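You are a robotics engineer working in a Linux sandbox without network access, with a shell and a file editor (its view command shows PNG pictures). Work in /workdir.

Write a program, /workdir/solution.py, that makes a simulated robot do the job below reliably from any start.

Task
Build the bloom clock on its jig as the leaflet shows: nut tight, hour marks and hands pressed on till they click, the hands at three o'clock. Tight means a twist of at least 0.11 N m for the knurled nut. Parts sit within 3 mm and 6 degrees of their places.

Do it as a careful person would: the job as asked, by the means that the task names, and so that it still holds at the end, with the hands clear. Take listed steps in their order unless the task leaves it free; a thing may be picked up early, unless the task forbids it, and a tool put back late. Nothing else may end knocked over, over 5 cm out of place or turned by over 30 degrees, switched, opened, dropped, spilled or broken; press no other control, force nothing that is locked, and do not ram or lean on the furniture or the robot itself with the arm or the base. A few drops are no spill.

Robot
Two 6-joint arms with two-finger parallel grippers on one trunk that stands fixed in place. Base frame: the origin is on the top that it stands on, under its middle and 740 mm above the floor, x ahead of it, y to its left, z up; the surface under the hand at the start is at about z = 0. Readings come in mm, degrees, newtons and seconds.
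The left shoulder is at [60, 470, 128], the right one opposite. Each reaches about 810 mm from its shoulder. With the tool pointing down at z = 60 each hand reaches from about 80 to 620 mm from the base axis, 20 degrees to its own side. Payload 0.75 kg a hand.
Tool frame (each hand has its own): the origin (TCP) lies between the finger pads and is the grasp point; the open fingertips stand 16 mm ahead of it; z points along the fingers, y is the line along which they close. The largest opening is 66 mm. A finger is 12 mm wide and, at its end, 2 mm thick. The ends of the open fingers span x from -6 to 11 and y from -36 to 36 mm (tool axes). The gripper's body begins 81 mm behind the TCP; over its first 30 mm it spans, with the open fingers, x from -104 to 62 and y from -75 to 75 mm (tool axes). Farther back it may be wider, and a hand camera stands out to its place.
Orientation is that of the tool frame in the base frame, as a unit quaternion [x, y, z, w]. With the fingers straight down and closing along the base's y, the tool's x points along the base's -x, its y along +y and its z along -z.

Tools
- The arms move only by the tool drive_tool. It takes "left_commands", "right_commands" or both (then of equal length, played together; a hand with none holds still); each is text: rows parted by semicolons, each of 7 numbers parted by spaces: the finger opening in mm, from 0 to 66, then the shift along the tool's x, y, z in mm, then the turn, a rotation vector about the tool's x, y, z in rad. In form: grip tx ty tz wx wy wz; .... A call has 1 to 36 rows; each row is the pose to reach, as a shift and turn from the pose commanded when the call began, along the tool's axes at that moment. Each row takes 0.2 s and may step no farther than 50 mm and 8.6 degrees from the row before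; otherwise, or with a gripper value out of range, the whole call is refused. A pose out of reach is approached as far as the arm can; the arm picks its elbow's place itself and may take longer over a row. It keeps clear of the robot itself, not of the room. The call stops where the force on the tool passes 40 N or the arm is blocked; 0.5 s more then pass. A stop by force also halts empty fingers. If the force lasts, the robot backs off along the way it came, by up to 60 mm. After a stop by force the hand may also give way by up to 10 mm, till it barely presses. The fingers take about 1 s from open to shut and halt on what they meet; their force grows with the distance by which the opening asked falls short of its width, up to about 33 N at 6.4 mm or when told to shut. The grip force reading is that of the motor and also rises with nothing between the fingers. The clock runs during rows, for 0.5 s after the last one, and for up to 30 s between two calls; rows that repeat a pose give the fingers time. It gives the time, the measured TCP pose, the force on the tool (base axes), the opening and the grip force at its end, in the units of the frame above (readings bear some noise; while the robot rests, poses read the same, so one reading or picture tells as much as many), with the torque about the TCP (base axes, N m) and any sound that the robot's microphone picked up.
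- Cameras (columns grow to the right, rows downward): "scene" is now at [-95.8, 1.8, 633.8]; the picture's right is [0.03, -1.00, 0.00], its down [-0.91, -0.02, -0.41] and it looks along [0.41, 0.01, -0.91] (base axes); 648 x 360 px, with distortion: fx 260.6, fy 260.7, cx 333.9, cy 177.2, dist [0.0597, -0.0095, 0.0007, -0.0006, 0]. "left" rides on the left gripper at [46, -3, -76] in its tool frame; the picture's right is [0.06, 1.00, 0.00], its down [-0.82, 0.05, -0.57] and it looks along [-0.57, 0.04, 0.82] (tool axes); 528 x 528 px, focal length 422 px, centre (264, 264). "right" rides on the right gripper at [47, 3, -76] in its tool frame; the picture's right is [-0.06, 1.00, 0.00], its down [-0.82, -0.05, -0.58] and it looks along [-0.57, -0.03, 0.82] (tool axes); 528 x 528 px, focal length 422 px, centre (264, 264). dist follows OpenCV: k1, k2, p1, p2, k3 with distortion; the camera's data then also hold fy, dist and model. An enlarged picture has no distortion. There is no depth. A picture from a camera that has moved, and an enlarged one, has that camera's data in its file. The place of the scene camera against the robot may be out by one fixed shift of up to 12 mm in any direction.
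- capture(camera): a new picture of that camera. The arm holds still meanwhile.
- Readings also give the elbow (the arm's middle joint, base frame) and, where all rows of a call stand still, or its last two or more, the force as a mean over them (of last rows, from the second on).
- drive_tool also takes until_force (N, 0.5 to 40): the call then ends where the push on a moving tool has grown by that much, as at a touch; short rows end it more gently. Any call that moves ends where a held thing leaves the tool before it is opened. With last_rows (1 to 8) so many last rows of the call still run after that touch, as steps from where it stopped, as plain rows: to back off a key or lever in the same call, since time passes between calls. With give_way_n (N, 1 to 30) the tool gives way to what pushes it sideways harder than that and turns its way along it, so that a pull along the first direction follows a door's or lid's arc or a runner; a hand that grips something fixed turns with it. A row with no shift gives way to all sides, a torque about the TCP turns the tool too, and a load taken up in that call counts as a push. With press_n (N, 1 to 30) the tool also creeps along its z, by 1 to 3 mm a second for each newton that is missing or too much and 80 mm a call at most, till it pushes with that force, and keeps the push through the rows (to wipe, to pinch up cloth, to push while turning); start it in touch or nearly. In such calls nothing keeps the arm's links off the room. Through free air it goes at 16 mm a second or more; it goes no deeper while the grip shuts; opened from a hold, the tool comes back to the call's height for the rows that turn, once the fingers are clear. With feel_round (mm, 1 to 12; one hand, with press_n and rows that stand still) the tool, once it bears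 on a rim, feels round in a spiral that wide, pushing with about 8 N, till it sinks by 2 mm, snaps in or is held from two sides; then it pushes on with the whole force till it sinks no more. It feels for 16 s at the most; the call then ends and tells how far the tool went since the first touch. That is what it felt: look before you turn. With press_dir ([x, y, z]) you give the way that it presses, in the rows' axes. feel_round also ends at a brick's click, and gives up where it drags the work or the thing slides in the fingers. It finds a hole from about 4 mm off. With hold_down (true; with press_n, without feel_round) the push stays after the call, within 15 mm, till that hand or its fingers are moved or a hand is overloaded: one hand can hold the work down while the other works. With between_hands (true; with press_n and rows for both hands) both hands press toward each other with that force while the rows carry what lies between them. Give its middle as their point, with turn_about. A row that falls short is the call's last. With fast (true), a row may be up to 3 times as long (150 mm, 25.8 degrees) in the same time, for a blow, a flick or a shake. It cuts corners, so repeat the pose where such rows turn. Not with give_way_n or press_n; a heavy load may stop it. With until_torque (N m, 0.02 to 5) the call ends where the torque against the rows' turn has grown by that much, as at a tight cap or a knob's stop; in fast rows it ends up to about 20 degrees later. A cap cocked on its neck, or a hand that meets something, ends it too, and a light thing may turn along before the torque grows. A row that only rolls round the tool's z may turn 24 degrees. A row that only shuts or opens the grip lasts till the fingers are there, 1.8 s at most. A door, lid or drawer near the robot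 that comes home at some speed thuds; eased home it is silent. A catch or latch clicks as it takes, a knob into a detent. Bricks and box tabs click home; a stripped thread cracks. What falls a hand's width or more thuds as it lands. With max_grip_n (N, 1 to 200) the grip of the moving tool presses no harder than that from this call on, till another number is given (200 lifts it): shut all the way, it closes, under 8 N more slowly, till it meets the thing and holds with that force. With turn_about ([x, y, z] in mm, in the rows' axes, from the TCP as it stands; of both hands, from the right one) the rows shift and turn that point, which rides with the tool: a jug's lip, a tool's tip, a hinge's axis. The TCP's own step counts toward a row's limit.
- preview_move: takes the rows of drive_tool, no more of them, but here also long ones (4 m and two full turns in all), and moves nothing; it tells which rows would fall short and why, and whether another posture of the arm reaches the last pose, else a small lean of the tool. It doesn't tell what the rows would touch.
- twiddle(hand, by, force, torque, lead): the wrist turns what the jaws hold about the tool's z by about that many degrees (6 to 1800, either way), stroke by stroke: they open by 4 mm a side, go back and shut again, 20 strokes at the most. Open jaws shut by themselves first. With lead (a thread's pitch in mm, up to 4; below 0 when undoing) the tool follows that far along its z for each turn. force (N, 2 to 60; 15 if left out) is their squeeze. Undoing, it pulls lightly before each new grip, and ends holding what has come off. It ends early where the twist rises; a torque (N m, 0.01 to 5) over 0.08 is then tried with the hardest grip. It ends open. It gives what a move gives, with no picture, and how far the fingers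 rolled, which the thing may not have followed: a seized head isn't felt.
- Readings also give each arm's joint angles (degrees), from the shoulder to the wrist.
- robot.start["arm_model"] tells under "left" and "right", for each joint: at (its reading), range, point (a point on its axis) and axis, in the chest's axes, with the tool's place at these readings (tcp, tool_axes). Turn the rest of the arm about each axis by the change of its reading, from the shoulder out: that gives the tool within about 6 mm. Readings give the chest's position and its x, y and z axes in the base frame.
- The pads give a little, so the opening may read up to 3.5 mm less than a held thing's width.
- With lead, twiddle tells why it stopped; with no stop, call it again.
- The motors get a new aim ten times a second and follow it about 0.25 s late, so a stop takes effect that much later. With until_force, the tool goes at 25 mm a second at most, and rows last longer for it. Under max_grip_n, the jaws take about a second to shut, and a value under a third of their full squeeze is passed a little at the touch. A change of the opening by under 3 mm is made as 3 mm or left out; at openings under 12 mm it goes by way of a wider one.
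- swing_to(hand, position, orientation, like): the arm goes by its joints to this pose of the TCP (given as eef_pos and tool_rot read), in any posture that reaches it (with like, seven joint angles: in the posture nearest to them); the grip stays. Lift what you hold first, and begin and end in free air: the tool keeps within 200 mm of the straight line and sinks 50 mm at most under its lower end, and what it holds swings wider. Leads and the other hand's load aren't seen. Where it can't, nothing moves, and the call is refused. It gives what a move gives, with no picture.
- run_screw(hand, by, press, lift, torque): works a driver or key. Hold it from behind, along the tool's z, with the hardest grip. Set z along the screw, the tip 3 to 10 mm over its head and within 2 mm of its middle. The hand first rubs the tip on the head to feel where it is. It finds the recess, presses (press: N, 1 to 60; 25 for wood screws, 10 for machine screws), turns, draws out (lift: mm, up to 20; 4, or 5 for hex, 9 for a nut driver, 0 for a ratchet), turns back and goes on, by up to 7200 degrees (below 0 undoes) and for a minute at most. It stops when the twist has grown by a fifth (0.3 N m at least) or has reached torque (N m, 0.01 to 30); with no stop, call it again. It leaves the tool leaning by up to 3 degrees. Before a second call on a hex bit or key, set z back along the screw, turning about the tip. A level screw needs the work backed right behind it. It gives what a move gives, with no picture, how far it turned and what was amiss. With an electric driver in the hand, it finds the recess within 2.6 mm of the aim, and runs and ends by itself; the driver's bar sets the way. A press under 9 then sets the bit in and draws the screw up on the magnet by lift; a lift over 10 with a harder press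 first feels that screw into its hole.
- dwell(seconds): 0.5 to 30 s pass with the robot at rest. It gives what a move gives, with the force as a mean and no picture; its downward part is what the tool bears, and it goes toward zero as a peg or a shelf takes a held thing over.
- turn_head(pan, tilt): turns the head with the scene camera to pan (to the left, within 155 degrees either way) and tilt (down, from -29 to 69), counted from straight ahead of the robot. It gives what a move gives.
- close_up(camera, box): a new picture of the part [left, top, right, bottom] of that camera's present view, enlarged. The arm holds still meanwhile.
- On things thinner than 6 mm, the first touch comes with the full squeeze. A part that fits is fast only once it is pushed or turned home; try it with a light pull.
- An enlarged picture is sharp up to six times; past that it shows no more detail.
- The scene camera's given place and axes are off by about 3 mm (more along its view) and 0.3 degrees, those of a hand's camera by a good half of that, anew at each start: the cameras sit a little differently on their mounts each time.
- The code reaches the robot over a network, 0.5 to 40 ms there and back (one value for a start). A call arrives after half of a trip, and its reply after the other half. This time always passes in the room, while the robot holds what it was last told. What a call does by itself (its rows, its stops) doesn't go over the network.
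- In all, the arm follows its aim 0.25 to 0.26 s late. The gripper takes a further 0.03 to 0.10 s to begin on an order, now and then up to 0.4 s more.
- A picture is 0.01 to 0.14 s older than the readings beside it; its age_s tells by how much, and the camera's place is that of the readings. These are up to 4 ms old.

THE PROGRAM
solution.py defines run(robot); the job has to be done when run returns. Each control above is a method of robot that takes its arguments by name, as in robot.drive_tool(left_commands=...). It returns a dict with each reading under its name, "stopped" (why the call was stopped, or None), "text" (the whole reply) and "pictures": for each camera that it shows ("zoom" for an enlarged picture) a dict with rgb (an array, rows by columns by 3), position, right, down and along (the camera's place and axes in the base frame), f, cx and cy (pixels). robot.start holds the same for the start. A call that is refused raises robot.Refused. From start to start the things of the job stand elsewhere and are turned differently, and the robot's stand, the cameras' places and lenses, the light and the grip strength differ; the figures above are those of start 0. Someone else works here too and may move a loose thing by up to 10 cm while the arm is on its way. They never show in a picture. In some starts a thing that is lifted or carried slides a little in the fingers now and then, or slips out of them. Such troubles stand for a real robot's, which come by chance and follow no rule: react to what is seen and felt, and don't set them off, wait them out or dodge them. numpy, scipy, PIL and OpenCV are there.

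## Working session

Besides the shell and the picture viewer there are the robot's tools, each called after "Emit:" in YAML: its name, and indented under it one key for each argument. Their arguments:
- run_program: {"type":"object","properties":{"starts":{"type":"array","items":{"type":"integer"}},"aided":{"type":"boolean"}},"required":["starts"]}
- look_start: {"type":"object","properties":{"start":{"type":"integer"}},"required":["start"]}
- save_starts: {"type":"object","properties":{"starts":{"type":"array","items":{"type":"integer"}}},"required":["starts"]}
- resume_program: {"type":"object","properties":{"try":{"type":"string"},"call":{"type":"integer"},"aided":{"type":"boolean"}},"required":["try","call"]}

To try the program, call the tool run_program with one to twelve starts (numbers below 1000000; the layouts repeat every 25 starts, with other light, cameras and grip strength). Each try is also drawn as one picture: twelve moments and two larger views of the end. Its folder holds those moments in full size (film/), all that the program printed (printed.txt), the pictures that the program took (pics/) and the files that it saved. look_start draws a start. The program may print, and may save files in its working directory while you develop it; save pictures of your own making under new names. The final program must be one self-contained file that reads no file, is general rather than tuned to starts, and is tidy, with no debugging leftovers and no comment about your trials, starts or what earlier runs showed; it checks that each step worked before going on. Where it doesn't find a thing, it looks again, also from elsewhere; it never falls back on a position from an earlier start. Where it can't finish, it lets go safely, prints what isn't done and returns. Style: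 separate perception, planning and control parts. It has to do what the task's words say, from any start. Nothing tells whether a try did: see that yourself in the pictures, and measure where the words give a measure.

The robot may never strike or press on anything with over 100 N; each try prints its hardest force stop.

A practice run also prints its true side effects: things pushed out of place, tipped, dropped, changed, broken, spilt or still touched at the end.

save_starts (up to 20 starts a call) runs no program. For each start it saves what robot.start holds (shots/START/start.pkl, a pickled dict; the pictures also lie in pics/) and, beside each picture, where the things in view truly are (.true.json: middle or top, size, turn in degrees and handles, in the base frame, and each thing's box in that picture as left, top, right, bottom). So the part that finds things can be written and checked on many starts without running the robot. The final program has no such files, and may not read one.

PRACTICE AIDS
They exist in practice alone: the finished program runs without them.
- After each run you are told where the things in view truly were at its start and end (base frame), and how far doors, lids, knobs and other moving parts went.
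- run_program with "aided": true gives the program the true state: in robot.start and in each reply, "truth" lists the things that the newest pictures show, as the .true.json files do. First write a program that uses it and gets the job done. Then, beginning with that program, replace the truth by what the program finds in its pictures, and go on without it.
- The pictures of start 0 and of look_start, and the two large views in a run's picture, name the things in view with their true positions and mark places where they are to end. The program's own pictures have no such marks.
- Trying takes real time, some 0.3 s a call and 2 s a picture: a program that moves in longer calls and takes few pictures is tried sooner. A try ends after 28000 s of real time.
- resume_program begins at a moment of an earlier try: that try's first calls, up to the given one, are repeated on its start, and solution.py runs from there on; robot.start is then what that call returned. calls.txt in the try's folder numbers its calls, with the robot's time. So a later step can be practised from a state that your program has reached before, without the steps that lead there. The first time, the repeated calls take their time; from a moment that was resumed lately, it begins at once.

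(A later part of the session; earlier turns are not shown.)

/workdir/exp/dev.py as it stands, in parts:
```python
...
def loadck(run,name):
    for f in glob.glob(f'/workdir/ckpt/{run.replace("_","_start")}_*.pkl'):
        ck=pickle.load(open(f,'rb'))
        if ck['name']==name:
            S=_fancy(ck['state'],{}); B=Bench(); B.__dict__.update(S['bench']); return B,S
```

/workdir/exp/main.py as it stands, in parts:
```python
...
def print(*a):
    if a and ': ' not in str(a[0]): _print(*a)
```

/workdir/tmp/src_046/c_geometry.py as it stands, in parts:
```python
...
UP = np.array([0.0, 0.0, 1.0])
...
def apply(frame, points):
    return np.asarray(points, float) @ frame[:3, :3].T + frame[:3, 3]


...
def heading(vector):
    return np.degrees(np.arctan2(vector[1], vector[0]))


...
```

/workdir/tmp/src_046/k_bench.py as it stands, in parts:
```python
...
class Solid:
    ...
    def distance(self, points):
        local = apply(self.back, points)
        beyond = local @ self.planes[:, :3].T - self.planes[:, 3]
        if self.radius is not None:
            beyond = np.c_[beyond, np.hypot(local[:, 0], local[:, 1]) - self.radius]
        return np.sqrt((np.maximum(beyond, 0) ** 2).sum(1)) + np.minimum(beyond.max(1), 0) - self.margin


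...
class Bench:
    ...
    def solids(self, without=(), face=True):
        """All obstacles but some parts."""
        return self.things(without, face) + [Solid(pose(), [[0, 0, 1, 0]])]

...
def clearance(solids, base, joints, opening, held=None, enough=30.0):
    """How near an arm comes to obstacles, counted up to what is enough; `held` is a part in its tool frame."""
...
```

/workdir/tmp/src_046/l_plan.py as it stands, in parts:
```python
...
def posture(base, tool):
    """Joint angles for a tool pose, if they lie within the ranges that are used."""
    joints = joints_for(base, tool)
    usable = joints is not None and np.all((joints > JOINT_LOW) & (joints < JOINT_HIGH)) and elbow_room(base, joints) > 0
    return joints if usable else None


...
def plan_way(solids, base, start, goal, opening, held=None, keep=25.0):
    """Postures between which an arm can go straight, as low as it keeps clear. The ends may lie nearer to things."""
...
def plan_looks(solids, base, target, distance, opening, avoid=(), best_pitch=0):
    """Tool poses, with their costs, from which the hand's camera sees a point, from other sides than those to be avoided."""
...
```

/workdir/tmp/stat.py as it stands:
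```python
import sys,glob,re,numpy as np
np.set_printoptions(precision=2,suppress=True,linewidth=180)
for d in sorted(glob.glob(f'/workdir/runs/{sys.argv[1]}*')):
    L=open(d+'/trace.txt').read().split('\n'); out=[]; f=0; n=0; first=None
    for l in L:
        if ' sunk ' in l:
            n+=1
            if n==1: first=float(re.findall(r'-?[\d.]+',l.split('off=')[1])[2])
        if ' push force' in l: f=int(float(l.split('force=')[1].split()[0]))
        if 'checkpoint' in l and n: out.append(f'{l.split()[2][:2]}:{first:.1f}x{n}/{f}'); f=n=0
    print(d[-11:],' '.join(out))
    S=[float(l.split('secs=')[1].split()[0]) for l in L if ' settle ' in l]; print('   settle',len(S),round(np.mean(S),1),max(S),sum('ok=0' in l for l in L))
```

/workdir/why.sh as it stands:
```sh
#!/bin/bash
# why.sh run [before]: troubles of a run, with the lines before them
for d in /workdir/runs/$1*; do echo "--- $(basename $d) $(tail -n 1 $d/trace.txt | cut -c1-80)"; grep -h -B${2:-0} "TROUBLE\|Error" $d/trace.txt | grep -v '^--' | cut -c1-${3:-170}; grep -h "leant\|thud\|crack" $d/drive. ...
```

Emit:
run_program:
  starts: [26,28,29,30,31,32,39,40,41,42,43,44]

```text
start 26: the program ran to its end; ended at 1235 s after 1019 calls; force stops 0; side effects: none; picture: runs/046_start26/film.png
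truly, at the start (base frame, mm): clock movement middle [36.0, -197.0, 25.0], turned -160.0 degrees; rubber washer middle [353.0, -357.0, 23.0], turned -90.0 degrees; painted clock face middle [205.0, 142.0, 48.0], turned -56.0 degrees; knurled nut middle [173.0, -243.0, 5.0], turned 27.0 degrees; large hour mark middle [447.0, -119.0, 7.0], turned -62.0 degrees; small hour mark middle [262.0, -184.0, 7.0], turned -146.0 degrees; large hour mark middle [445.0, -179.0, 7.0], turned -120.0 degrees; large hour mark middle [460.0, -295.0, 7.0], turned 121.0 degrees; small hour mark middle [455.0, -257.0, 7.0], turned 30.0 degrees; large hour mark middle [562.0, -337.0, 7.0], turned -180.0 degrees; small hour mark middle [353.0, -283.0, 14.0], turned -90.0 degrees; small hour mark middle [463.0, -350.0, 7.0], turned 152.0 degrees; hour hand middle [84.0, -278.0, 4.0], turned -109.0 degrees; minute hand middle [350.0, -457.0, 4.0], turned 176.0 degrees; oak frame strip middle [312.0, 463.0, 11.0], turned -179.0 degrees; oak frame strip middle [308.0, 515.0, 11.0], turned 0.0 degrees
truly, at the end (base frame, mm): painted clock face middle [308.0, -61.0, 62.0], turned -89.0 degrees; knurled nut middle [308.0, -61.0, 69.0], turned 25.0 degrees; large hour mark middle [307.0, 13.0, 67.0], turned -63.0 degrees; small hour mark middle [372.0, -23.0, 67.0], turned 167.0 degrees; small hour mark middle [245.0, -99.0, 67.0], turned -76.0 degrees; large hour mark middle [382.0, -60.0, 67.0], turned -105.0 degrees; small hour mark middle [244.0, -25.0, 67.0], turned -60.0 degrees; small hour mark middle [346.0, -125.0, 67.0], turned -75.0 degrees; large hour mark middle [234.0, -62.0, 67.0], turned 152.0 degrees; small hour mark middle [344.0, 4.0, 67.0], turned -32.0 degrees;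 small hour mark middle [270.0, 3.0, 67.0], turned 57.0 degrees; large hour mark middle [309.0, -135.0, 67.0], turned -15.0 degrees; small hour mark middle [272.0, -125.0, 67.0], turned -61.0 degrees; small hour mark middle [373.0, -97.0, 67.0], turned -175.0 degrees; hour hand middle [308.0, -81.0, 79.0], turned -90.0 degrees; minute hand middle [337.0, -60.0, 87.0], turned -89.0 degrees
done

start 28: the program ran to its end; ended at 1195 s after 995 calls; force stops 0; side effects: none; picture: runs/046_start28/film.png
truly, at the start (base frame, mm): clock movement middle [188.0, -145.0, 25.0], turned -64.0 degrees; rubber washer middle [403.0, -357.0, 23.0], turned -90.0 degrees; painted clock face middle [311.0, 136.0, 48.0], turned -78.0 degrees; knurled nut middle [170.0, -266.0, 5.0], turned 155.0 degrees; large hour mark middle [484.0, -268.0, 7.0], turned -4.0 degrees; small hour mark middle [367.0, -247.0, 14.0], turned -90.0 degrees; large hour mark middle [439.0, -247.0, 14.0], turned -90.0 degrees; small hour mark middle [242.0, -225.0, 7.0], turned -179.0 degrees; small hour mark middle [289.0, -257.0, 7.0], turned -180.0 degrees; large hour mark middle [485.0, -361.0, 7.0], turned 96.0 degrees; small hour mark middle [471.0, -105.0, 7.0], turned -47.0 degrees; large hour mark middle [439.0, -319.0, 14.0], turned -90.0 degrees; small hour mark middle [320.0, -194.0, 7.0], turned 43.0 degrees; small hour mark middle [403.0, -319.0, 14.0], turned -90.0 degrees; hour hand middle [211.0, -318.0, 4.0], turned -35.0 degrees; minute hand middle [231.0, -512.0, 4.0], turned -26.0 degrees
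truly, at the end (base frame, mm): painted clock face middle [358.0, -60.0, 62.0], turned -89.0 degrees; knurled nut middle [357.0, -60.0, 69.0], turned 153.0 degrees; large hour mark middle [357.0, 14.0, 67.0], turned 72.0 degrees; small hour mark middle [421.0, -22.0, 67.0], turned 50.0 degrees; small hour mark middle [293.0, -24.0, 67.0], turned -30.0 degrees; large hour mark middle [432.0, -59.0, 67.0], turned -30.0 degrees; small hour mark middle [295.0, -98.0, 67.0], turned -178.0 degrees; small hour mark middle [322.0, -125.0, 67.0], turned -166.0 degrees; large hour mark middle [359.0, -134.0, 67.0], turned 127.0 degrees; small hour mark middle [394.0, 5.0, 67.0], turned -117.0 degrees; small hour mark middle [423.0, -96.0, 67.0], turned -60.0 degrees; large hour mark middle [284.0, -61.0, 67.0], turned -44.0 degrees; small hour mark middle [320.0, 3.0, 67.0], turned 8.0 degrees; small hour mark middle [396.0, -123.0, 67.0], turned -74.0 degrees; hour hand middle [358.0, -80.0, 79.0], turned -90.0 degrees; minute hand middle [387.0, -60.0, 87.0], turned -90.0 degrees
done

start 29: the program ran to its end; ended at 1215 s after 1026 calls; force stops 0; side effects: none; picture: runs/046_start29/film.png
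truly, at the start (base frame, mm): clock movement middle [434.0, -3.0, 25.0], turned -58.0 degrees; rubber washer middle [392.0, -377.0, 23.0], turned -99.0 degrees; painted clock face middle [362.0, 171.0, 48.0], turned -94.0 degrees; knurled nut middle [188.0, -179.0, 5.0], turned -18.0 degrees; large hour mark middle [417.0, -175.0, 7.0], turned -107.0 degrees; small hour mark middle [313.0, -171.0, 6.0], turned 9.0 degrees; large hour mark middle [444.0, -274.0, 14.0], turned -99.0 degrees; small hour mark middle [362.0, -334.0, 14.0], turned -99.0 degrees; large hour mark middle [438.0, -309.0, 14.0], turned -99.0 degrees; small hour mark middle [186.0, -116.0, 7.0], turned 118.0 degrees; small hour mark middle [408.0, -268.0, 14.0], turned -99.0 degrees; large hour mark middle [433.0, -345.0, 14.0], turned -99.0 degrees; small hour mark middle [301.0, -294.0, 7.0], turned -27.0 degrees; small hour mark middle [185.0, -218.0, 7.0], turned 64.0 degrees; hour hand middle [131.0, -345.0, 4.0], turned 112.0 degrees; minute hand middle [293.0, -439.0, 4.0], turned -162.0 degrees
truly, at the end (base frame, mm): painted clock face middle [307.0, -61.0, 62.0], turned -90.0 degrees; knurled nut middle [307.0, -61.0, 69.0], turned -31.0 degrees; large hour mark middle [308.0, 13.0, 67.0], turned -92.0 degrees; small hour mark middle [345.0, 3.0, 67.0], turned -144.0 degrees; small hour mark middle [371.0, -25.0, 67.0], turned -139.0 degrees; large hour mark middle [381.0, -62.0, 67.0], turned -69.0 degrees; small hour mark middle [243.0, -98.0, 67.0], turned 7.0 degrees; small hour mark middle [270.0, -125.0, 67.0], turned -70.0 degrees; large hour mark middle [306.0, -135.0, 67.0], turned -69.0 degrees; small hour mark middle [271.0, 3.0, 67.0], turned 157.0 degrees;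 small hour mark middle [371.0, -99.0, 67.0], turned -71.0 degrees; large hour mark middle [233.0, -60.0, 67.0], turned -51.0 degrees; small hour mark middle [344.0, -125.0, 67.0], turned 2.0 degrees; small hour mark middle [243.0, -24.0, 67.0], turned 80.0 degrees; hour hand middle [307.0, -81.0, 79.0], turned -91.0 degrees; minute hand middle [337.0, -61.0, 87.0], turned -91.0 degrees
done

start 30: the program ran to its end; ended at 94 s after 81 calls; force stops 0; side effects: none; picture: runs/046_start30/film.png
truly, at the start (base frame, mm): clock movement middle [207.0, -222.0, 25.0], turned 57.0 degrees; rubber washer middle [353.0, -357.0, 23.0], turned -90.0 degrees; painted clock face middle [336.0, 132.0, 48.0], turned -79.0 degrees; knurled nut middle [216.0, -328.0, 5.0], turned -103.0 degrees; large hour mark middle [390.0, -183.0, 8.0], turned 37.0 degrees; large hour mark middle [389.0, -247.0, 14.0], turned -90.0 degrees; large hour mark middle [440.0, -235.0, 7.0], turned -5.0 degrees; large hour mark middle [437.0, -327.0, 7.0], turned -46.0 degrees; hour hand middle [18.0, -290.0, 4.0], turned -149.0 degrees; minute hand middle [293.0, -467.0, 4.0], turned 100.0 degrees; oak frame strip middle [312.0, 463.0, 11.0], turned -179.0 degrees; oak frame strip middle [308.0, 515.0, 11.0], turned 0.0 degrees; oak frame strip middle [308.0, 411.0, 11.0], turned -1.0 degrees; oak frame strip middle [312.0, 359.0, 11.0], turned 180.0 degrees; pin holder middle [353.0, -283.0, 13.0], turned -90.0 degrees; leaflet middle [597.0, 690.0, 133.0], turned -90.0 degrees
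truly, at the end (base frame, mm): clock movement middle [207.0, -222.0, 25.0], turned 57.0 degrees; rubber washer middle [353.0, -357.0, 23.0], turned -90.0 degrees; painted clock face middle [336.0, 132.0, 48.0], turned -79.0 degrees; knurled nut middle [216.0, -328.0, 5.0], turned -103.0 degrees; large hour mark middle [390.0, -183.0, 8.0], turned 37.0 degrees; small hour mark middle [317.0, -211.0, 14.0], turned -90.0 degrees; large hour mark middle [389.0, -247.0, 14.0], turned -90.0 degrees; small hour mark middle [317.0, -319.0, 14.0], turned -90.0 degrees; large hour mark middle [440.0, -235.0, 7.0], turned -5.0 degrees; large hour mark middle [437.0, -327.0, 7.0], turned -46.0 degrees; small hour mark middle [353.0, -283.0, 14.0], turned -90.0 degrees; small hour mark middle [353.0, -319.0, 14.0], turned -90.0 degrees; hour hand middle [18.0, -290.0, 4.0], turned -149.0 degrees; minute hand middle [293.0, -467.0, 4.0], turned 100.0 degrees; oak frame strip middle [312.0, 359.0, 11.0], turned 180.0 degrees; oak frame strip middle [308.0, 411.0, 11.0], turned -1.0 degrees
FAILED at measuring the jig

start 31: the program ran to its end; ended at 1158 s after 1012 calls; force stops 0; side effects: none; picture: runs/046_start31/film.png
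truly, at the start (base frame, mm): clock movement middle [184.0, -356.0, 25.0], turned -70.0 degrees; rubber washer middle [403.0, -407.0, 23.0], turned -90.0 degrees; painted clock face middle [403.0, 158.0, 48.0], turned -77.0 degrees; knurled nut middle [240.0, -239.0, 5.0], turned -91.0 degrees; large hour mark middle [503.0, -145.0, 7.0], turned 57.0 degrees; small hour mark middle [253.0, -192.0, 7.0], turned 171.0 degrees; small hour mark middle [309.0, -236.0, 7.0], turned -80.0 degrees; large hour mark middle [439.0, -297.0, 14.0], turned -90.0 degrees; small hour mark middle [335.0, -316.0, 6.0], turned 91.0 degrees; small hour mark middle [367.0, -369.0, 14.0], turned -90.0 degrees; large hour mark middle [512.0, -289.0, 7.0], turned -76.0 degrees; small hour mark middle [437.0, -260.0, 14.0], turned -163.0 degrees; large hour mark middle [544.0, -375.0, 7.0], turned 50.0 degrees; small hour mark middle [403.0, -333.0, 14.0], turned -90.0 degrees; small hour mark middle [403.0, -369.0, 14.0], turned -90.0 degrees; hour hand middle [291.0, -336.0, 4.0], turned -170.0 degrees
truly, at the end (base frame, mm): painted clock face middle [358.0, -110.0, 62.0], turned -90.0 degrees; knurled nut middle [358.0, -110.0, 69.0], turned -109.0 degrees; large hour mark middle [358.0, -36.0, 67.0], turned -41.0 degrees; small hour mark middle [395.0, -46.0, 67.0], turned -131.0 degrees; small hour mark middle [321.0, -174.0, 67.0], turned -81.0 degrees; large hour mark middle [358.0, -184.0, 67.0], turned -75.0 degrees; small hour mark middle [294.0, -147.0, 67.0], turned -73.0 degrees; small hour mark middle [395.0, -174.0, 67.0], turned -60.0 degrees; large hour mark middle [432.0, -110.0, 67.0], turned -48.0 degrees; small hour mark middle [321.0, -46.0, 67.0], turned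 -134.0 degrees; small hour mark middle [422.0, -73.0, 67.0], turned 8.0 degrees; large hour mark middle [284.0, -110.0, 67.0], turned 94.0 degrees; small hour mark middle [422.0, -147.0, 67.0], turned -76.0 degrees; small hour mark middle [294.0, -73.0, 67.0], turned -45.0 degrees; hour hand middle [358.0, -130.0, 79.0], turned -90.0 degrees; minute hand middle [388.0, -110.0, 87.0], turned -90.0 degrees
done

start 32: the program ran to its end; ended at 1197 s after 1001 calls; force stops 0; side effects: none; picture: runs/046_start32/film.png
truly, at the start (base frame, mm): clock movement middle [488.0, -173.0, 25.0], turned -78.0 degrees; rubber washer middle [403.0, -407.0, 23.0], turned -90.0 degrees; painted clock face middle [346.0, 81.0, 48.0], turned -92.0 degrees; knurled nut middle [175.0, -279.0, 5.0], turned -37.0 degrees; large hour mark middle [506.0, -285.0, 7.0], turned -97.0 degrees; small hour mark middle [367.0, -261.0, 14.0], turned -90.0 degrees; large hour mark middle [272.0, -196.0, 7.0], turned 148.0 degrees; small hour mark middle [318.0, -275.0, 7.0], turned -171.0 degrees; large hour mark middle [468.0, -319.0, 8.0], turned 40.0 degrees; large hour mark middle [496.0, -359.0, 7.0], turned -16.0 degrees; small hour mark middle [403.0, -369.0, 14.0], turned -90.0 degrees; hour hand middle [79.0, -330.0, 4.0], turned 116.0 degrees; minute hand middle [193.0, -504.0, 4.0], turned 155.0 degrees; oak frame strip middle [358.0, 465.0, 11.0], turned 0.0 degrees; oak frame strip middle [362.0, 413.0, 11.0], turned -179.0 degrees; oak frame strip middle [358.0, 361.0, 11.0], turned -1.0 degrees
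truly, at the end (base frame, mm): painted clock face middle [358.0, -111.0, 62.0], turned -90.0 degrees; knurled nut middle [358.0, -110.0, 69.0], turned -68.0 degrees; large hour mark middle [284.0, -110.0, 67.0], turned -52.0 degrees; small hour mark middle [395.0, -175.0, 67.0], turned -76.0 degrees; small hour mark middle [321.0, -46.0, 67.0], turned 62.0 degrees; large hour mark middle [432.0, -111.0, 67.0], turned 164.0 degrees; small hour mark middle [321.0, -175.0, 67.0], turned -158.0 degrees; small hour mark middle [294.0, -147.0, 67.0], turned -41.0 degrees; large hour mark middle [359.0, -37.0, 67.0], turned 107.0 degrees; small hour mark middle [422.0, -74.0, 67.0], turned 76.0 degrees; small hour mark middle [422.0, -148.0, 67.0], turned -76.0 degrees; large hour mark middle [358.0, -185.0, 67.0], turned 14.0 degrees; small hour mark middle [395.0, -47.0, 67.0], turned 118.0 degrees; small hour mark middle [294.0, -73.0, 67.0], turned -46.0 degrees; hour hand middle [359.0, -130.0, 79.0], turned -88.0 degrees; minute hand middle [387.0, -111.0, 87.0], turned -90.0 degrees
done

start 39: the program ran to its end; ended at 1284 s after 1025 calls; force stops 0; side effects: none; picture: runs/046_start39/film.png
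truly, at the start (base frame, mm): clock movement middle [159.0, -157.0, 25.0], turned -178.0 degrees; rubber washer middle [403.0, -357.0, 23.0], turned -90.0 degrees; painted clock face middle [314.0, 135.0, 48.0], turned -55.0 degrees; knurled nut middle [150.0, -249.0, 5.0], turned -77.0 degrees; large hour mark middle [478.0, -224.0, 7.0], turned -157.0 degrees; small hour mark middle [238.0, -217.0, 7.0], turned -54.0 degrees; small hour mark middle [274.0, -244.0, 7.0], turned -149.0 degrees; large hour mark middle [439.0, -247.0, 14.0], turned -90.0 degrees; small hour mark middle [256.0, -351.0, 7.0], turned -82.0 degrees; small hour mark middle [356.0, -428.0, 7.0], turned -11.0 degrees; large hour mark middle [439.0, -283.0, 14.0], turned -90.0 degrees; small hour mark middle [403.0, -211.0, 14.0], turned -90.0 degrees; small hour mark middle [403.0, -247.0, 14.0], turned -90.0 degrees; large hour mark middle [524.0, -244.0, 7.0], turned -88.0 degrees; small hour mark middle [305.0, -169.0, 7.0], turned -70.0 degrees; small hour mark middle [493.0, -281.0, 7.0], turned 66.0 degrees
truly, at the end (base frame, mm): painted clock face middle [357.0, -60.0, 62.0], turned -91.0 degrees; knurled nut middle [357.0, -61.0, 69.0], turned -93.0 degrees; large hour mark middle [431.0, -61.0, 67.0], turned -113.0 degrees; small hour mark middle [320.0, -124.0, 67.0], turned -56.0 degrees; small hour mark middle [294.0, -22.0, 67.0], turned -134.0 degrees; large hour mark middle [357.0, -134.0, 67.0], turned -77.0 degrees; small hour mark middle [421.0, -97.0, 67.0], turned 6.0 degrees; small hour mark middle [321.0, 5.0, 67.0], turned 112.0 degrees; large hour mark middle [283.0, -59.0, 67.0], turned -75.0 degrees; small hour mark middle [422.0, -23.0, 67.0], turned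 -18.0 degrees; small hour mark middle [293.0, -96.0, 67.0], turned -64.0 degrees; large hour mark middle [358.0, 14.0, 67.0], turned -25.0 degrees; small hour mark middle [395.0, 4.0, 67.0], turned -103.0 degrees; small hour mark middle [394.0, -124.0, 67.0], turned 88.0 degrees; hour hand middle [357.0, -81.0, 79.0], turned -91.0 degrees; minute hand middle [387.0, -61.0, 87.0], turned -91.0 degrees
done

start 40: the program ran to its end; ended at 1177 s after 981 calls; force stops 0; side effects: none; picture: runs/046_start40/film.png
truly, at the start (base frame, mm): clock movement middle [170.0, -348.0, 25.0], turned 155.0 degrees; rubber washer middle [353.0, -357.0, 23.0], turned -90.0 degrees; painted clock face middle [370.0, 182.0, 48.0], turned -119.0 degrees; knurled nut middle [223.0, -174.0, 5.0], turned -50.0 degrees; large hour mark middle [432.0, -138.0, 7.0], turned 24.0 degrees; small hour mark middle [285.0, -223.0, 6.0], turned 92.0 degrees; small hour mark middle [353.0, -247.0, 14.0], turned -19.0 degrees; large hour mark middle [389.0, -247.0, 14.0], turned -90.0 degrees; small hour mark middle [317.0, -283.0, 14.0], turned -90.0 degrees; small hour mark middle [317.0, -319.0, 14.0], turned -90.0 degrees; large hour mark middle [389.0, -283.0, 14.0], turned -90.0 degrees; small hour mark middle [353.0, -211.0, 14.0], turned -90.0 degrees; small hour mark middle [458.0, -182.0, 7.0], turned 152.0 degrees; large hour mark middle [367.0, -422.0, 7.0], turned -111.0 degrees; small hour mark middle [439.0, -241.0, 7.0], turned -35.0 degrees; small hour mark middle [444.0, -296.0, 7.0], turned 121.0 degrees
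truly, at the end (base frame, mm): painted clock face middle [308.0, -60.0, 62.0], turned -91.0 degrees; knurled nut middle [308.0, -61.0, 69.0], turned -53.0 degrees; large hour mark middle [309.0, 14.0, 67.0], turned 9.0 degrees; small hour mark middle [346.0, 4.0, 67.0], turned 16.0 degrees; small hour mark middle [245.0, -22.0, 67.0], turned 24.0 degrees; large hour mark middle [382.0, -61.0, 67.0], turned -45.0 degrees; small hour mark middle [244.0, -96.0, 67.0], turned -62.0 degrees; small hour mark middle [271.0, -124.0, 67.0], turned -60.0 degrees; large hour mark middle [307.0, -134.0, 67.0], turned -76.0 degrees; small hour mark middle [345.0, -124.0, 67.0], turned -91.0 degrees; small hour mark middle [372.0, -98.0, 67.0], turned 166.0 degrees; large hour mark middle [234.0, -59.0, 67.0], turned -51.0 degrees; small hour mark middle [272.0, 5.0, 67.0], turned -6.0 degrees; small hour mark middle [373.0, -24.0, 67.0], turned 165.0 degrees; hour hand middle [308.0, -81.0, 79.0], turned -91.0 degrees; minute hand middle [338.0, -61.0, 87.0], turned -90.0 degrees
done

start 41: the program ran to its end; ended at 1273 s after 1066 calls; force stops 0; side effects: none; picture: runs/046_start41/film.png
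truly, at the start (base frame, mm): clock movement middle [470.0, -237.0, 25.0], turned -165.0 degrees; rubber washer middle [357.0, -359.0, 23.0], turned -91.0 degrees; painted clock face middle [278.0, 109.0, 48.0], turned -62.0 degrees; knurled nut middle [112.0, -159.0, 5.0], turned -77.0 degrees; large hour mark middle [402.0, -185.0, 8.0], turned 176.0 degrees; small hour mark middle [323.0, -248.0, 14.0], turned -91.0 degrees; large hour mark middle [395.0, -250.0, 14.0], turned -91.0 degrees; small hour mark middle [221.0, -149.0, 7.0], turned -107.0 degrees; small hour mark middle [214.0, -209.0, 7.0], turned 90.0 degrees; large hour mark middle [394.0, -286.0, 14.0], turned -91.0 degrees; small hour mark middle [360.0, -213.0, 14.0], turned -91.0 degrees; small hour mark middle [290.0, -276.0, 6.0], turned -91.0 degrees; large hour mark middle [394.0, -322.0, 14.0], turned -91.0 degrees; small hour mark middle [358.0, -285.0, 14.0], turned -91.0 degrees; small hour mark middle [264.0, -263.0, 7.0], turned -100.0 degrees; hour hand middle [151.0, -228.0, 4.0], turned -67.0 degrees
truly, at the end (base frame, mm): painted clock face middle [308.0, -60.0, 62.0], turned -90.0 degrees; knurled nut middle [308.0, -61.0, 69.0], turned -108.0 degrees; large hour mark middle [308.0, 14.0, 67.0], turned 109.0 degrees; small hour mark middle [345.0, 4.0, 67.0], turned 109.0 degrees; small hour mark middle [244.0, -97.0, 67.0], turned -80.0 degrees; large hour mark middle [234.0, -60.0, 67.0], turned -62.0 degrees; small hour mark middle [271.0, 4.0, 67.0], turned -77.0 degrees; small hour mark middle [244.0, -23.0, 67.0], turned 105.0 degrees; large hour mark middle [382.0, -60.0, 67.0], turned -107.0 degrees; small hour mark middle [345.0, -124.0, 67.0], turned -92.0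 degrees; small hour mark middle [372.0, -23.0, 67.0], turned 32.0 degrees; large hour mark middle [308.0, -134.0, 67.0], turned -76.0 degrees; small hour mark middle [271.0, -124.0, 67.0], turned -63.0 degrees; small hour mark middle [372.0, -97.0, 67.0], turned -72.0 degrees; hour hand middle [308.0, -81.0, 79.0], turned -90.0 degrees; minute hand middle [337.0, -61.0, 87.0], turned -90.0 degrees
done

start 42: the program ran to its end; ended at 1248 s after 1007 calls; force stops 0; side effects: none; picture: runs/046_start42/film.png
truly, at the start (base frame, mm): clock movement middle [431.0, 17.0, 25.0], turned 81.0 degrees; rubber washer middle [353.0, -357.0, 23.0], turned -90.0 degrees; painted clock face middle [210.0, 151.0, 48.0], turned -62.0 degrees; knurled nut middle [207.0, -170.0, 5.0], turned 68.0 degrees; large hour mark middle [482.0, -80.0, 7.0], turned -9.0 degrees; small hour mark middle [182.0, -59.0, 7.0], turned -130.0 degrees; small hour mark middle [271.0, -239.0, 7.0], turned 78.0 degrees; large hour mark middle [389.0, -247.0, 14.0], turned -90.0 degrees; small hour mark middle [212.0, -295.0, 7.0], turned 171.0 degrees; small hour mark middle [317.0, -319.0, 14.0], turned -90.0 degrees; large hour mark middle [472.0, -305.0, 7.0], turned -132.0 degrees; small hour mark middle [439.0, -154.0, 7.0], turned -51.0 degrees; small hour mark middle [447.0, -237.0, 7.0], turned -121.0 degrees; large hour mark middle [474.0, -379.0, 7.0], turned -180.0 degrees; small hour mark middle [353.0, -283.0, 14.0], turned -90.0 degrees; small hour mark middle [441.0, -342.0, 7.0], turned 151.0 degrees
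truly, at the end (base frame, mm): painted clock face middle [308.0, -60.0, 62.0], turned -91.0 degrees; knurled nut middle [308.0, -60.0, 69.0], turned 62.0 degrees; large hour mark middle [308.0, 14.0, 67.0], turned 6.0 degrees; small hour mark middle [271.0, 4.0, 67.0], turned -85.0 degrees; small hour mark middle [345.0, 3.0, 67.0], turned -140.0 degrees; large hour mark middle [382.0, -61.0, 67.0], turned -106.0 degrees; small hour mark middle [344.0, -125.0, 67.0], turned 171.0 degrees; small hour mark middle [243.0, -97.0, 67.0], turned -61.0 degrees; large hour mark middle [307.0, -134.0, 67.0], turned -118.0 degrees; small hour mark middle [372.0, -24.0, 67.0], turned -36.0 degrees; small hour mark middle [244.0, -23.0, 67.0], turned -91.0 degrees; large hour mark middle [234.0, -60.0, 67.0], turned -105.0 degrees; small hour mark middle [270.0, -124.0, 67.0], turned -61.0 degrees; small hour mark middle [371.0, -98.0, 67.0], turned 180.0 degrees; hour hand middle [308.0, -80.0, 79.0], turned -91.0 degrees; minute hand middle [337.0, -60.0, 87.0], turned -90.0 degrees
done

start 43: the program ran to its end; ended at 1259 s after 1030 calls; force stops 0; side effects: none; picture: runs/046_start43/film.png
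truly, at the start (base frame, mm): clock movement middle [232.0, -170.0, 25.0], turned 135.0 degrees; rubber washer middle [403.0, -357.0, 23.0], turned -90.0 degrees; painted clock face middle [272.0, 141.0, 48.0], turned -95.0 degrees; knurled nut middle [121.0, -159.0, 5.0], turned 19.0 degrees; large hour mark middle [460.0, -139.0, 7.0], turned -33.0 degrees; small hour mark middle [332.0, -161.0, 7.0], turned 130.0 degrees; small hour mark middle [315.0, -218.0, 7.0], turned 24.0 degrees; large hour mark middle [502.0, -227.0, 7.0], turned 27.0 degrees; small hour mark middle [228.0, -240.0, 7.0], turned 66.0 degrees; small hour mark middle [258.0, -330.0, 7.0], turned 94.0 degrees; large hour mark middle [439.0, -283.0, 14.0], turned -90.0 degrees; small hour mark middle [411.0, -168.0, 7.0], turned 22.0 degrees; small hour mark middle [439.0, -249.0, 14.0], turned -30.0 degrees; large hour mark middle [573.0, -236.0, 7.0], turned -101.0 degrees; small hour mark middle [403.0, -283.0, 14.0], turned -90.0 degrees; small hour mark middle [403.0, -319.0, 14.0], turned -90.0 degrees
truly, at the end (base frame, mm): painted clock face middle [358.0, -60.0, 62.0], turned -90.0 degrees; knurled nut middle [357.0, -61.0, 69.0], turned -5.0 degrees; large hour mark middle [432.0, -60.0, 67.0], turned -93.0 degrees; small hour mark middle [394.0, 4.0, 67.0], turned 115.0 degrees; small hour mark middle [422.0, -97.0, 67.0], turned 73.0 degrees; large hour mark middle [358.0, -134.0, 67.0], turned 12.0 degrees; small hour mark middle [293.0, -24.0, 67.0], turned 66.0 degrees; small hour mark middle [320.0, 3.0, 67.0], turned 50.0 degrees; large hour mark middle [284.0, -61.0, 67.0], turned -75.0 degrees; small hour mark middle [421.0, -23.0, 67.0], turned -9.0 degrees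; small hour mark middle [294.0, -98.0, 67.0], turned 0.0 degrees; large hour mark middle [357.0, 14.0, 67.0], turned -131.0 degrees; small hour mark middle [321.0, -125.0, 67.0], turned -60.0 degrees; small hour mark middle [395.0, -124.0, 67.0], turned -76.0 degrees; hour hand middle [357.0, -81.0, 79.0], turned -91.0 degrees; minute hand middle [387.0, -61.0, 87.0], turned -91.0 degrees
done

start 44: the program ran to its end; ended at 1242 s after 1054 calls; force stops 0; side effects: none; picture: runs/046_start44/film.png
truly, at the start (base frame, mm): clock movement middle [148.0, -87.0, 25.0], turned -32.0 degrees; rubber washer middle [353.0, -357.0, 23.0], turned -90.0 degrees; painted clock face middle [224.0, 201.0, 48.0], turned -112.0 degrees; knurled nut middle [169.0, -217.0, 5.0], turned -167.0 degrees; large hour mark middle [389.0, -211.0, 14.0], turned -90.0 degrees; large hour mark middle [389.0, -247.0, 14.0], turned -90.0 degrees; small hour mark middle [317.0, -283.0, 14.0], turned -90.0 degrees; small hour mark middle [222.0, -219.0, 7.0], turned 60.0 degrees; large hour mark middle [389.0, -283.0, 14.0], turned -90.0 degrees; large hour mark middle [441.0, -313.0, 7.0], turned -24.0 degrees; small hour mark middle [197.0, -306.0, 7.0], turned -89.0 degrees; small hour mark middle [260.0, -344.0, 6.0], turned -63.0 degrees; hour hand middle [297.0, -416.0, 4.0], turned -138.0 degrees; minute hand middle [206.0, -383.0, 4.0], turned 140.0 degrees; oak frame strip middle [312.0, 463.0, 11.0], turned -179.0 degrees; oak frame strip middle [308.0, 515.0, 11.0], turned 0.0 degrees
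truly, at the end (base frame, mm): painted clock face middle [308.0, -60.0, 62.0], turned -89.0 degrees; knurled nut middle [307.0, -61.0, 69.0], turned -180.0 degrees; large hour mark middle [307.0, 14.0, 67.0], turned -59.0 degrees; small hour mark middle [272.0, -125.0, 67.0], turned -76.0 degrees; small hour mark middle [270.0, 3.0, 67.0], turned -65.0 degrees; large hour mark middle [234.0, -61.0, 67.0], turned -75.0 degrees; small hour mark middle [244.0, -98.0, 67.0], turned -60.0 degrees; large hour mark middle [309.0, -134.0, 67.0], turned -60.0 degrees; small hour mark middle [243.0, -24.0, 67.0], turned -15.0 degrees; large hour mark middle [382.0, -60.0, 67.0], turned -23.0 degrees; hour hand middle [308.0, -81.0, 79.0], turned -90.0 degrees; minute hand middle [337.0, -61.0, 87.0], turned -90.0 degrees; oak frame strip middle [312.0, 359.0, 11.0], turned -180.0 degrees; oak frame strip middle [308.0, 411.0, 11.0], turned -1.0 degrees; oak frame strip middle [312.0, 463.0, 11.0], turned -179.0 degrees; pin holder middle [352.0, -283.0, 13.0], turned -90.0 degrees
done
```

```bash
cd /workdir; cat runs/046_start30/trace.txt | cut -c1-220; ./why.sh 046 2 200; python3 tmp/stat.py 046
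```

```text
== checkpoint finding the kit call 81 t=93.5
  0 t=90 TROUBLE why=there is no place from which to look at the jig
  1 t=90 TROUBLE why=there is no place from which to look at the jig
  2 t=90 TROUBLE why=there is no place from which to look at the jig
  3 t=90 TROUBLE why=there is no place from which to look at the jig
  4 t=90 TROUBLE why=there is no place from which to look at the jig
  5 t=90 TROUBLE why=there is no place from which to look at the jig
  6 t=90 TROUBLE why=there is no place from which to look at the jig
  7 t=90 TROUBLE why=there is no place from which to look at the jig
  8 t=90 FAILED
--- 046_start26 == checkpoint looking the clock over call 1019 t=1235.4
267 t=1226 seated NONE small mark [248.14 -26.55  59.87] [(0.0, 'sm', 0)]
268 t=1228 seated NONE small mark [248.14 -26.55  59.87] [(0.0, 'sm', 0)]
269 t=1228 TROUBLE why=a small mark is not to be seen in its place
--- 046_start28 == checkpoint looking the clock over call 995 t=1194.9
--- 046_start29 == checkpoint looking the clock over call 1026 t=1215.4
--- 046_start30   8 t=90 FAILED
== checkpoint finding the kit call 81 t=93.5
  0 t=90 TROUBLE why=there is no place from which to look at the jig
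  1 t=90 TROUBLE why=there is no place from which to look at the jig
  2 t=90 TROUBLE why=there is no place from which to look at the jig
  3 t=90 TROUBLE why=there is no place from which to look at the jig
  4 t=90 TROUBLE why=there is no place from which to look at the jig
  5 t=90 TROUBLE why=there is no place from which to look at the jig
  6 t=90 TROUBLE why=there is no place from which to look at the jig
  7 t=90 TROUBLE why=there is no place from which to look at the jig
--- 046_start31 == checkpoint looking the clock over call 1012 t=1158.1
103 t=636 examine large mark [ 503.42 -144.14    0.  ] tilt 0.0 [(0.7, 'la', 97), (1.0, 'la', 0), (0.61, 'la', 97), (0.51, 'la', 180), ('free', 1.0, 1.0, (0.0))] d=[-0.28  0.09  0.  ] [0. 0. 0.]
104 t=641 hover NONE large mark [ 503.42 -144.14    0.  ] [(0.0, 'la', 0)] lean=10.31 pitch=10.0
105 t=641 TROUBLE why=the large mark is no longer where it was
263 t=1149 seated NONE small mark [295.21 -69.69  60.05] [(0.0, 'sm', 0)]
264 t=1151 seated NONE small mark [295.21 -69.69  60.05] [(0.0, 'sm', 0)]
265 t=1151 TROUBLE why=a small mark is not to be seen in its place
--- 046_start32 == checkpoint looking the clock over call 1001 t=1197.2
--- 046_start39 == checkpoint looking the clock over call 1025 t=1283.7
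--- 046_start40 == checkpoint looking the clock over call 981 t=1177.2
--- 046_start41 == checkpoint looking the clock over call 1066 t=1273.0
--- 046_start42 == checkpoint looking the clock over call 1007 t=1247.9
--- 046_start43 == checkpoint looking the clock over call 1030 t=1259.1
--- 046_start44 == checkpoint looking the clock over call 1054 t=1241.8
046_start26 mo:2.7x2/0 wa:13.0x4/0 nu:6.2x1/0 la:0.9x1/10 la:0.7x1/10 la:1.0x1/10 la:1.4x1/10 sm:1.0x1/10 sm:1.3x1/10 sm:2.0x1/10 sm:1.3x1/15 sm:1.1x1/15 sm:1.3x1/15 sm:1.8x1/15 sm:1.6x1/10 ho:5.6x2/10 mi:2.6x2/10
   settle 46 2.9 12.2 0
046_start28 mo:2.3x2/0 wa:11.6x4/0 nu:6.3x1/0 la:1.1x1/10 la:1.4x1/10 la:0.9x1/10 la:1.1x1/10 sm:1.0x1/10 sm:1.2x1/15 sm:1.5x1/10 sm:4.2x2/10 sm:4.2x2/10 sm:1.5x1/15 sm:1.4x1/10 sm:4.2x2/15 ho:2.2x1/10 mi:5.1x2/10
   settle 46 3.2 11.2 0
046_start29 mo:2.3x2/0 wa:15.1x5/0 nu:6.3x1/0 la:0.8x1/10 la:1.1x1/10 la:1.1x1/10 la:1.2x1/10 sm:1.0x1/10 sm:0.9x1/10 sm:1.0x1/10 sm:1.2x1/10 sm:1.0x1/10 sm:1.4x1/10 sm:1.6x1/15 sm:0.8x1/10 ho:3.5x2/10 mi:1.1x1/15
   settle 47 3.1 9.2 0
046_start30 
numpy/_core/fromnumeric.py:3860: RuntimeWarning: Mean of empty slice.
  return _methods._mean(a, axis=axis, dtype=dtype,
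numpy/_core/_methods.py:144: RuntimeWarning: invalid value encountered in scalar divide
  ret = ret.dtype.type(ret / rcount)
Traceback (most recent call last):
  File "/workdir/tmp/stat.py", line 12, in <module>
    S=[float(l.split('secs=')[1].split()[0]) for l in L if ' settle ' in l]; print('   settle',len(S),round(np.mean(S),1),max(S),sum('ok=0' in l for l in L))
                                                                                                                          ~~~^^^
ValueError: max() iterable argument is empty
```

```bash
cd /workdir; cat > tmp/j1.py <<'EOF'
exec(open('/workdir/exp/dev.py').read())
B,S=loadck('046_30','finding the kit'); base=S['right']['base']
print('jig',B.jig[:3,3],heading(B.jig[:3,0]),'leaf',B.leaflet[:3,3],heading(B.leaflet[:3,0]),'face',B.face[:3,3],'board',None if B.board is None else B.board[:3,3])
for p in B.loose: print(p.kind,p.frame[:3,3])
sol=B.solids(); target=apply(B.jig,52*UP)
L=list(islice(plan_looks(sol,base,target,200,50),5)); print(len(L),[round(c,1) for c,_ in L])
for i,s in enumerate(sol): 
    d=s.distance(target[None])[0]
    if d<60: print(i,d)
print(S['right']['read'],S['right']['offsets'],base)
q=S['right']['read']+S['right']['offsets']; print(clearance(sol,base,q,66))
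for c,t in L[:3]:
    try: print(len(plan_way(sol,base,q,posture(base,t),66)))
    except Trouble as e: print(e)
EOF
python3 tmp/j1.py; ls runs/046_start30/pics | tail -8
```

```text
jig [310.75 -61.38   0.  ] -0.07772093559393056 leaf [-14.71 137.69   0.  ] 0.0 face [339.41 130.69  50.98] board [ 355.91 -284.16    0.  ]
movement [ 211.31 -222.28    0.  ]
large mark [ 391.44 -248.47    7.  ]
large mark [ 392.78 -183.66    0.  ]
large mark [ 439.23 -328.63    0.  ]
large mark [ 442.67 -236.78    0.  ]
small mark [ 355.35 -284.41    7.  ]
small mark [ 355.13 -320.3     7.  ]
small mark [ 319.9  -212.17    7.  ]
small mark [ 319.6  -320.28    7.  ]
small mark [ 165.04 -137.72    0.  ]
small mark [ 244.8  -151.49    0.  ]
small mark [ 171.15 -309.2     0.  ]
washer [ 355.12 -358.24   21.  ]
minute hand [ 324.2  -463.71    0.  ]
hour hand [  36.35 -280.67    0.  ]
nut [ 218.36 -329.52    0.  ]
0 []
8 -28.927917912602425
9 40.0
10 3.5
53 52.0
[ 21.1  -18.    94.65   0.81 103.78  21.86] [ 0.13  0.31  0.48 -0.76 -0.98 -0.63] [[   1.     -0.     -0.01   60.98]
 [   0.      1.     -0.   -470.18]
 [   0.01    0.      1.    129.16]
 [   0.      0.      0.      1.  ]]
30.0
088_zoom.json
088_zoom.png
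089_zoom.json
089_zoom.png
090_zoom.json
090_zoom.png
091_zoom.json
091_zoom.png
```

```bash
cd /workdir; cat src/n_cameras.py; ls runs/046_start30/pics | grep png | tr '\n' ' '; ls tmp/*.py | tr '\n' ' '
```

```text
# ======================================================================================
# Control: the cameras
# ======================================================================================

class Cameras:
    """Takes pictures, takes the colour cast out of them and gives them their true camera poses."""

    def __init__(self, link, arms, calibration):
        self.link, self.arms, self.calibration = link, arms, calibration
        self.last = dict(link.start["pictures"])
        self.casts = {name: table_colour(picture["rgb"]) for name, picture in self.last.items()}

    def view_of(self, name, picture):
        if name == "scene":
            view = View(picture, stated_frame(picture) @ self.calibration.mounts[name])
        else:
            arm = self.arms[name]
            view = View(picture, arm.tool @ self.calibration.mounts[name])
            for corners in finger_covers(arm.opening):
                view.cover(apply(arm.tool, corners))
        view.rgb *= self.casts[name].mean() / self.casts[name]
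        return view

    def whole(self, name):
        self.last[name] = self.link.call("capture", camera=name)["pictures"][name]
        return self.present(name)

    def present(self, name):
        """How a camera stands now, with its last whole picture."""
        return self.view_of(name, self.last[name])

    def enlarged(self, name, corner, size):
        box = [int(round(value)) for value in (*corner, *(corner + size))]
        return self.view_of(name, self.link.call("close_up", camera=name, box=box)["pictures"]["zoom"])

    def close(self, name, point, radius):
        """An enlarged picture of a ball round a point."""
        present = self.present(name)
        size = present.size * np.clip(2 * radius * present.scale(point) / present.size[1], 1 / 6, 1)
        return self.enlarged(name, np.clip(present.project(point) - size / 2, 0, present.size - size), size)

    def survey(self):
        """The whole bench from the scene camera, pieced together from enlarged pictures."""
        whole = self.whole("scene")
        places = box_skin((*BENCH_LOW, 0), (*BENCH_HIGH, 0), 20)
        pixels = np.clip(whole.project(places), 1, whole.size - 1)
        size = whole.size * max(0.52 * whole.focal[0] / whole.size[0], 1 / 6)
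        tiles = []
        for cell in np.unique((pixels - pixels.min(0)) // (size - 8), axis=0):
            tile = self.enlarged("scene", np.clip(pixels.min(0) + cell * (size - 8) - 4, 0, whole.size - size), size)
            grid = np.stack(np.meshgrid(*(np.arange(4.0, length - 4, 4) for length in tile.size)), -1)
            same = whole.sample(whole.rgb, whole.project(tile.eye + 500 * tile.ray(grid)))
            tile.rgb *= np.median(same / np.maximum(tile.sample(tile.rgb, grid), 1))
            tiles.append(tile)
        return overhead(tiles, BENCH_LOW, BENCH_HIGH, 1.5)
000_left.png 000_right.png 000_scene.png 003_zoom.png 004_zoom.png 008_zoom.png 009_zoom.png 011_scene.png 012_zoom.png 013_scene.png 014_zoom.png 015_zoom.png 016_zoom.png 017_zoom.png 018_zoom.png 019_zoom.png 020_zoom.png 021_zoom.png 022_zoom.png 023_zoom.png 024_zoom.png 025_zoom.png 026_zoom.png 027_zoom.png 028_zoom.png 031_zoom.png 035_zoom.png 038_zoom.png 040_zoom.png 043_zoom.png 045_zoom.png 048_zoom.png 050_zoom.png 054_zoom.png 057_zoom.png 059_zoom.png 062_zoom.png 064_zoom.png 067_zoom.png 069_zoom.png 072_zoom.png 074_scene.png 075_zoom.png 076_scene.png 077_zoom.png 078_zoom.png 079_zoom.png 080_zoom.png 081_zoom.png 082_zoom.png 083_zoom.png 084_zoom.png 085_zoom.png 086_zoom.png 087_zoom.png 088_zoom.png 089_zoom.png 090_zoom.png 091_zoom.png tmp/dims.py tmp/e1.py tmp/e2.py tmp/ed.py tmp/f1.py tmp/f2.py tmp/fy.py tmp/hd.py tmp/hd2.py tmp/j1.py tmp/jig.py tmp/kc.py tmp/kc2.py tmp/n1.py tmp/n2.py tmp/n3.py tmp/r1.py tmp/show.py tmp/slides.py tmp/st.py tmp/stat.py tmp/sv.py tmp/t.py tmp/t2.py tmp/w1.py tmp/w2.py 
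```

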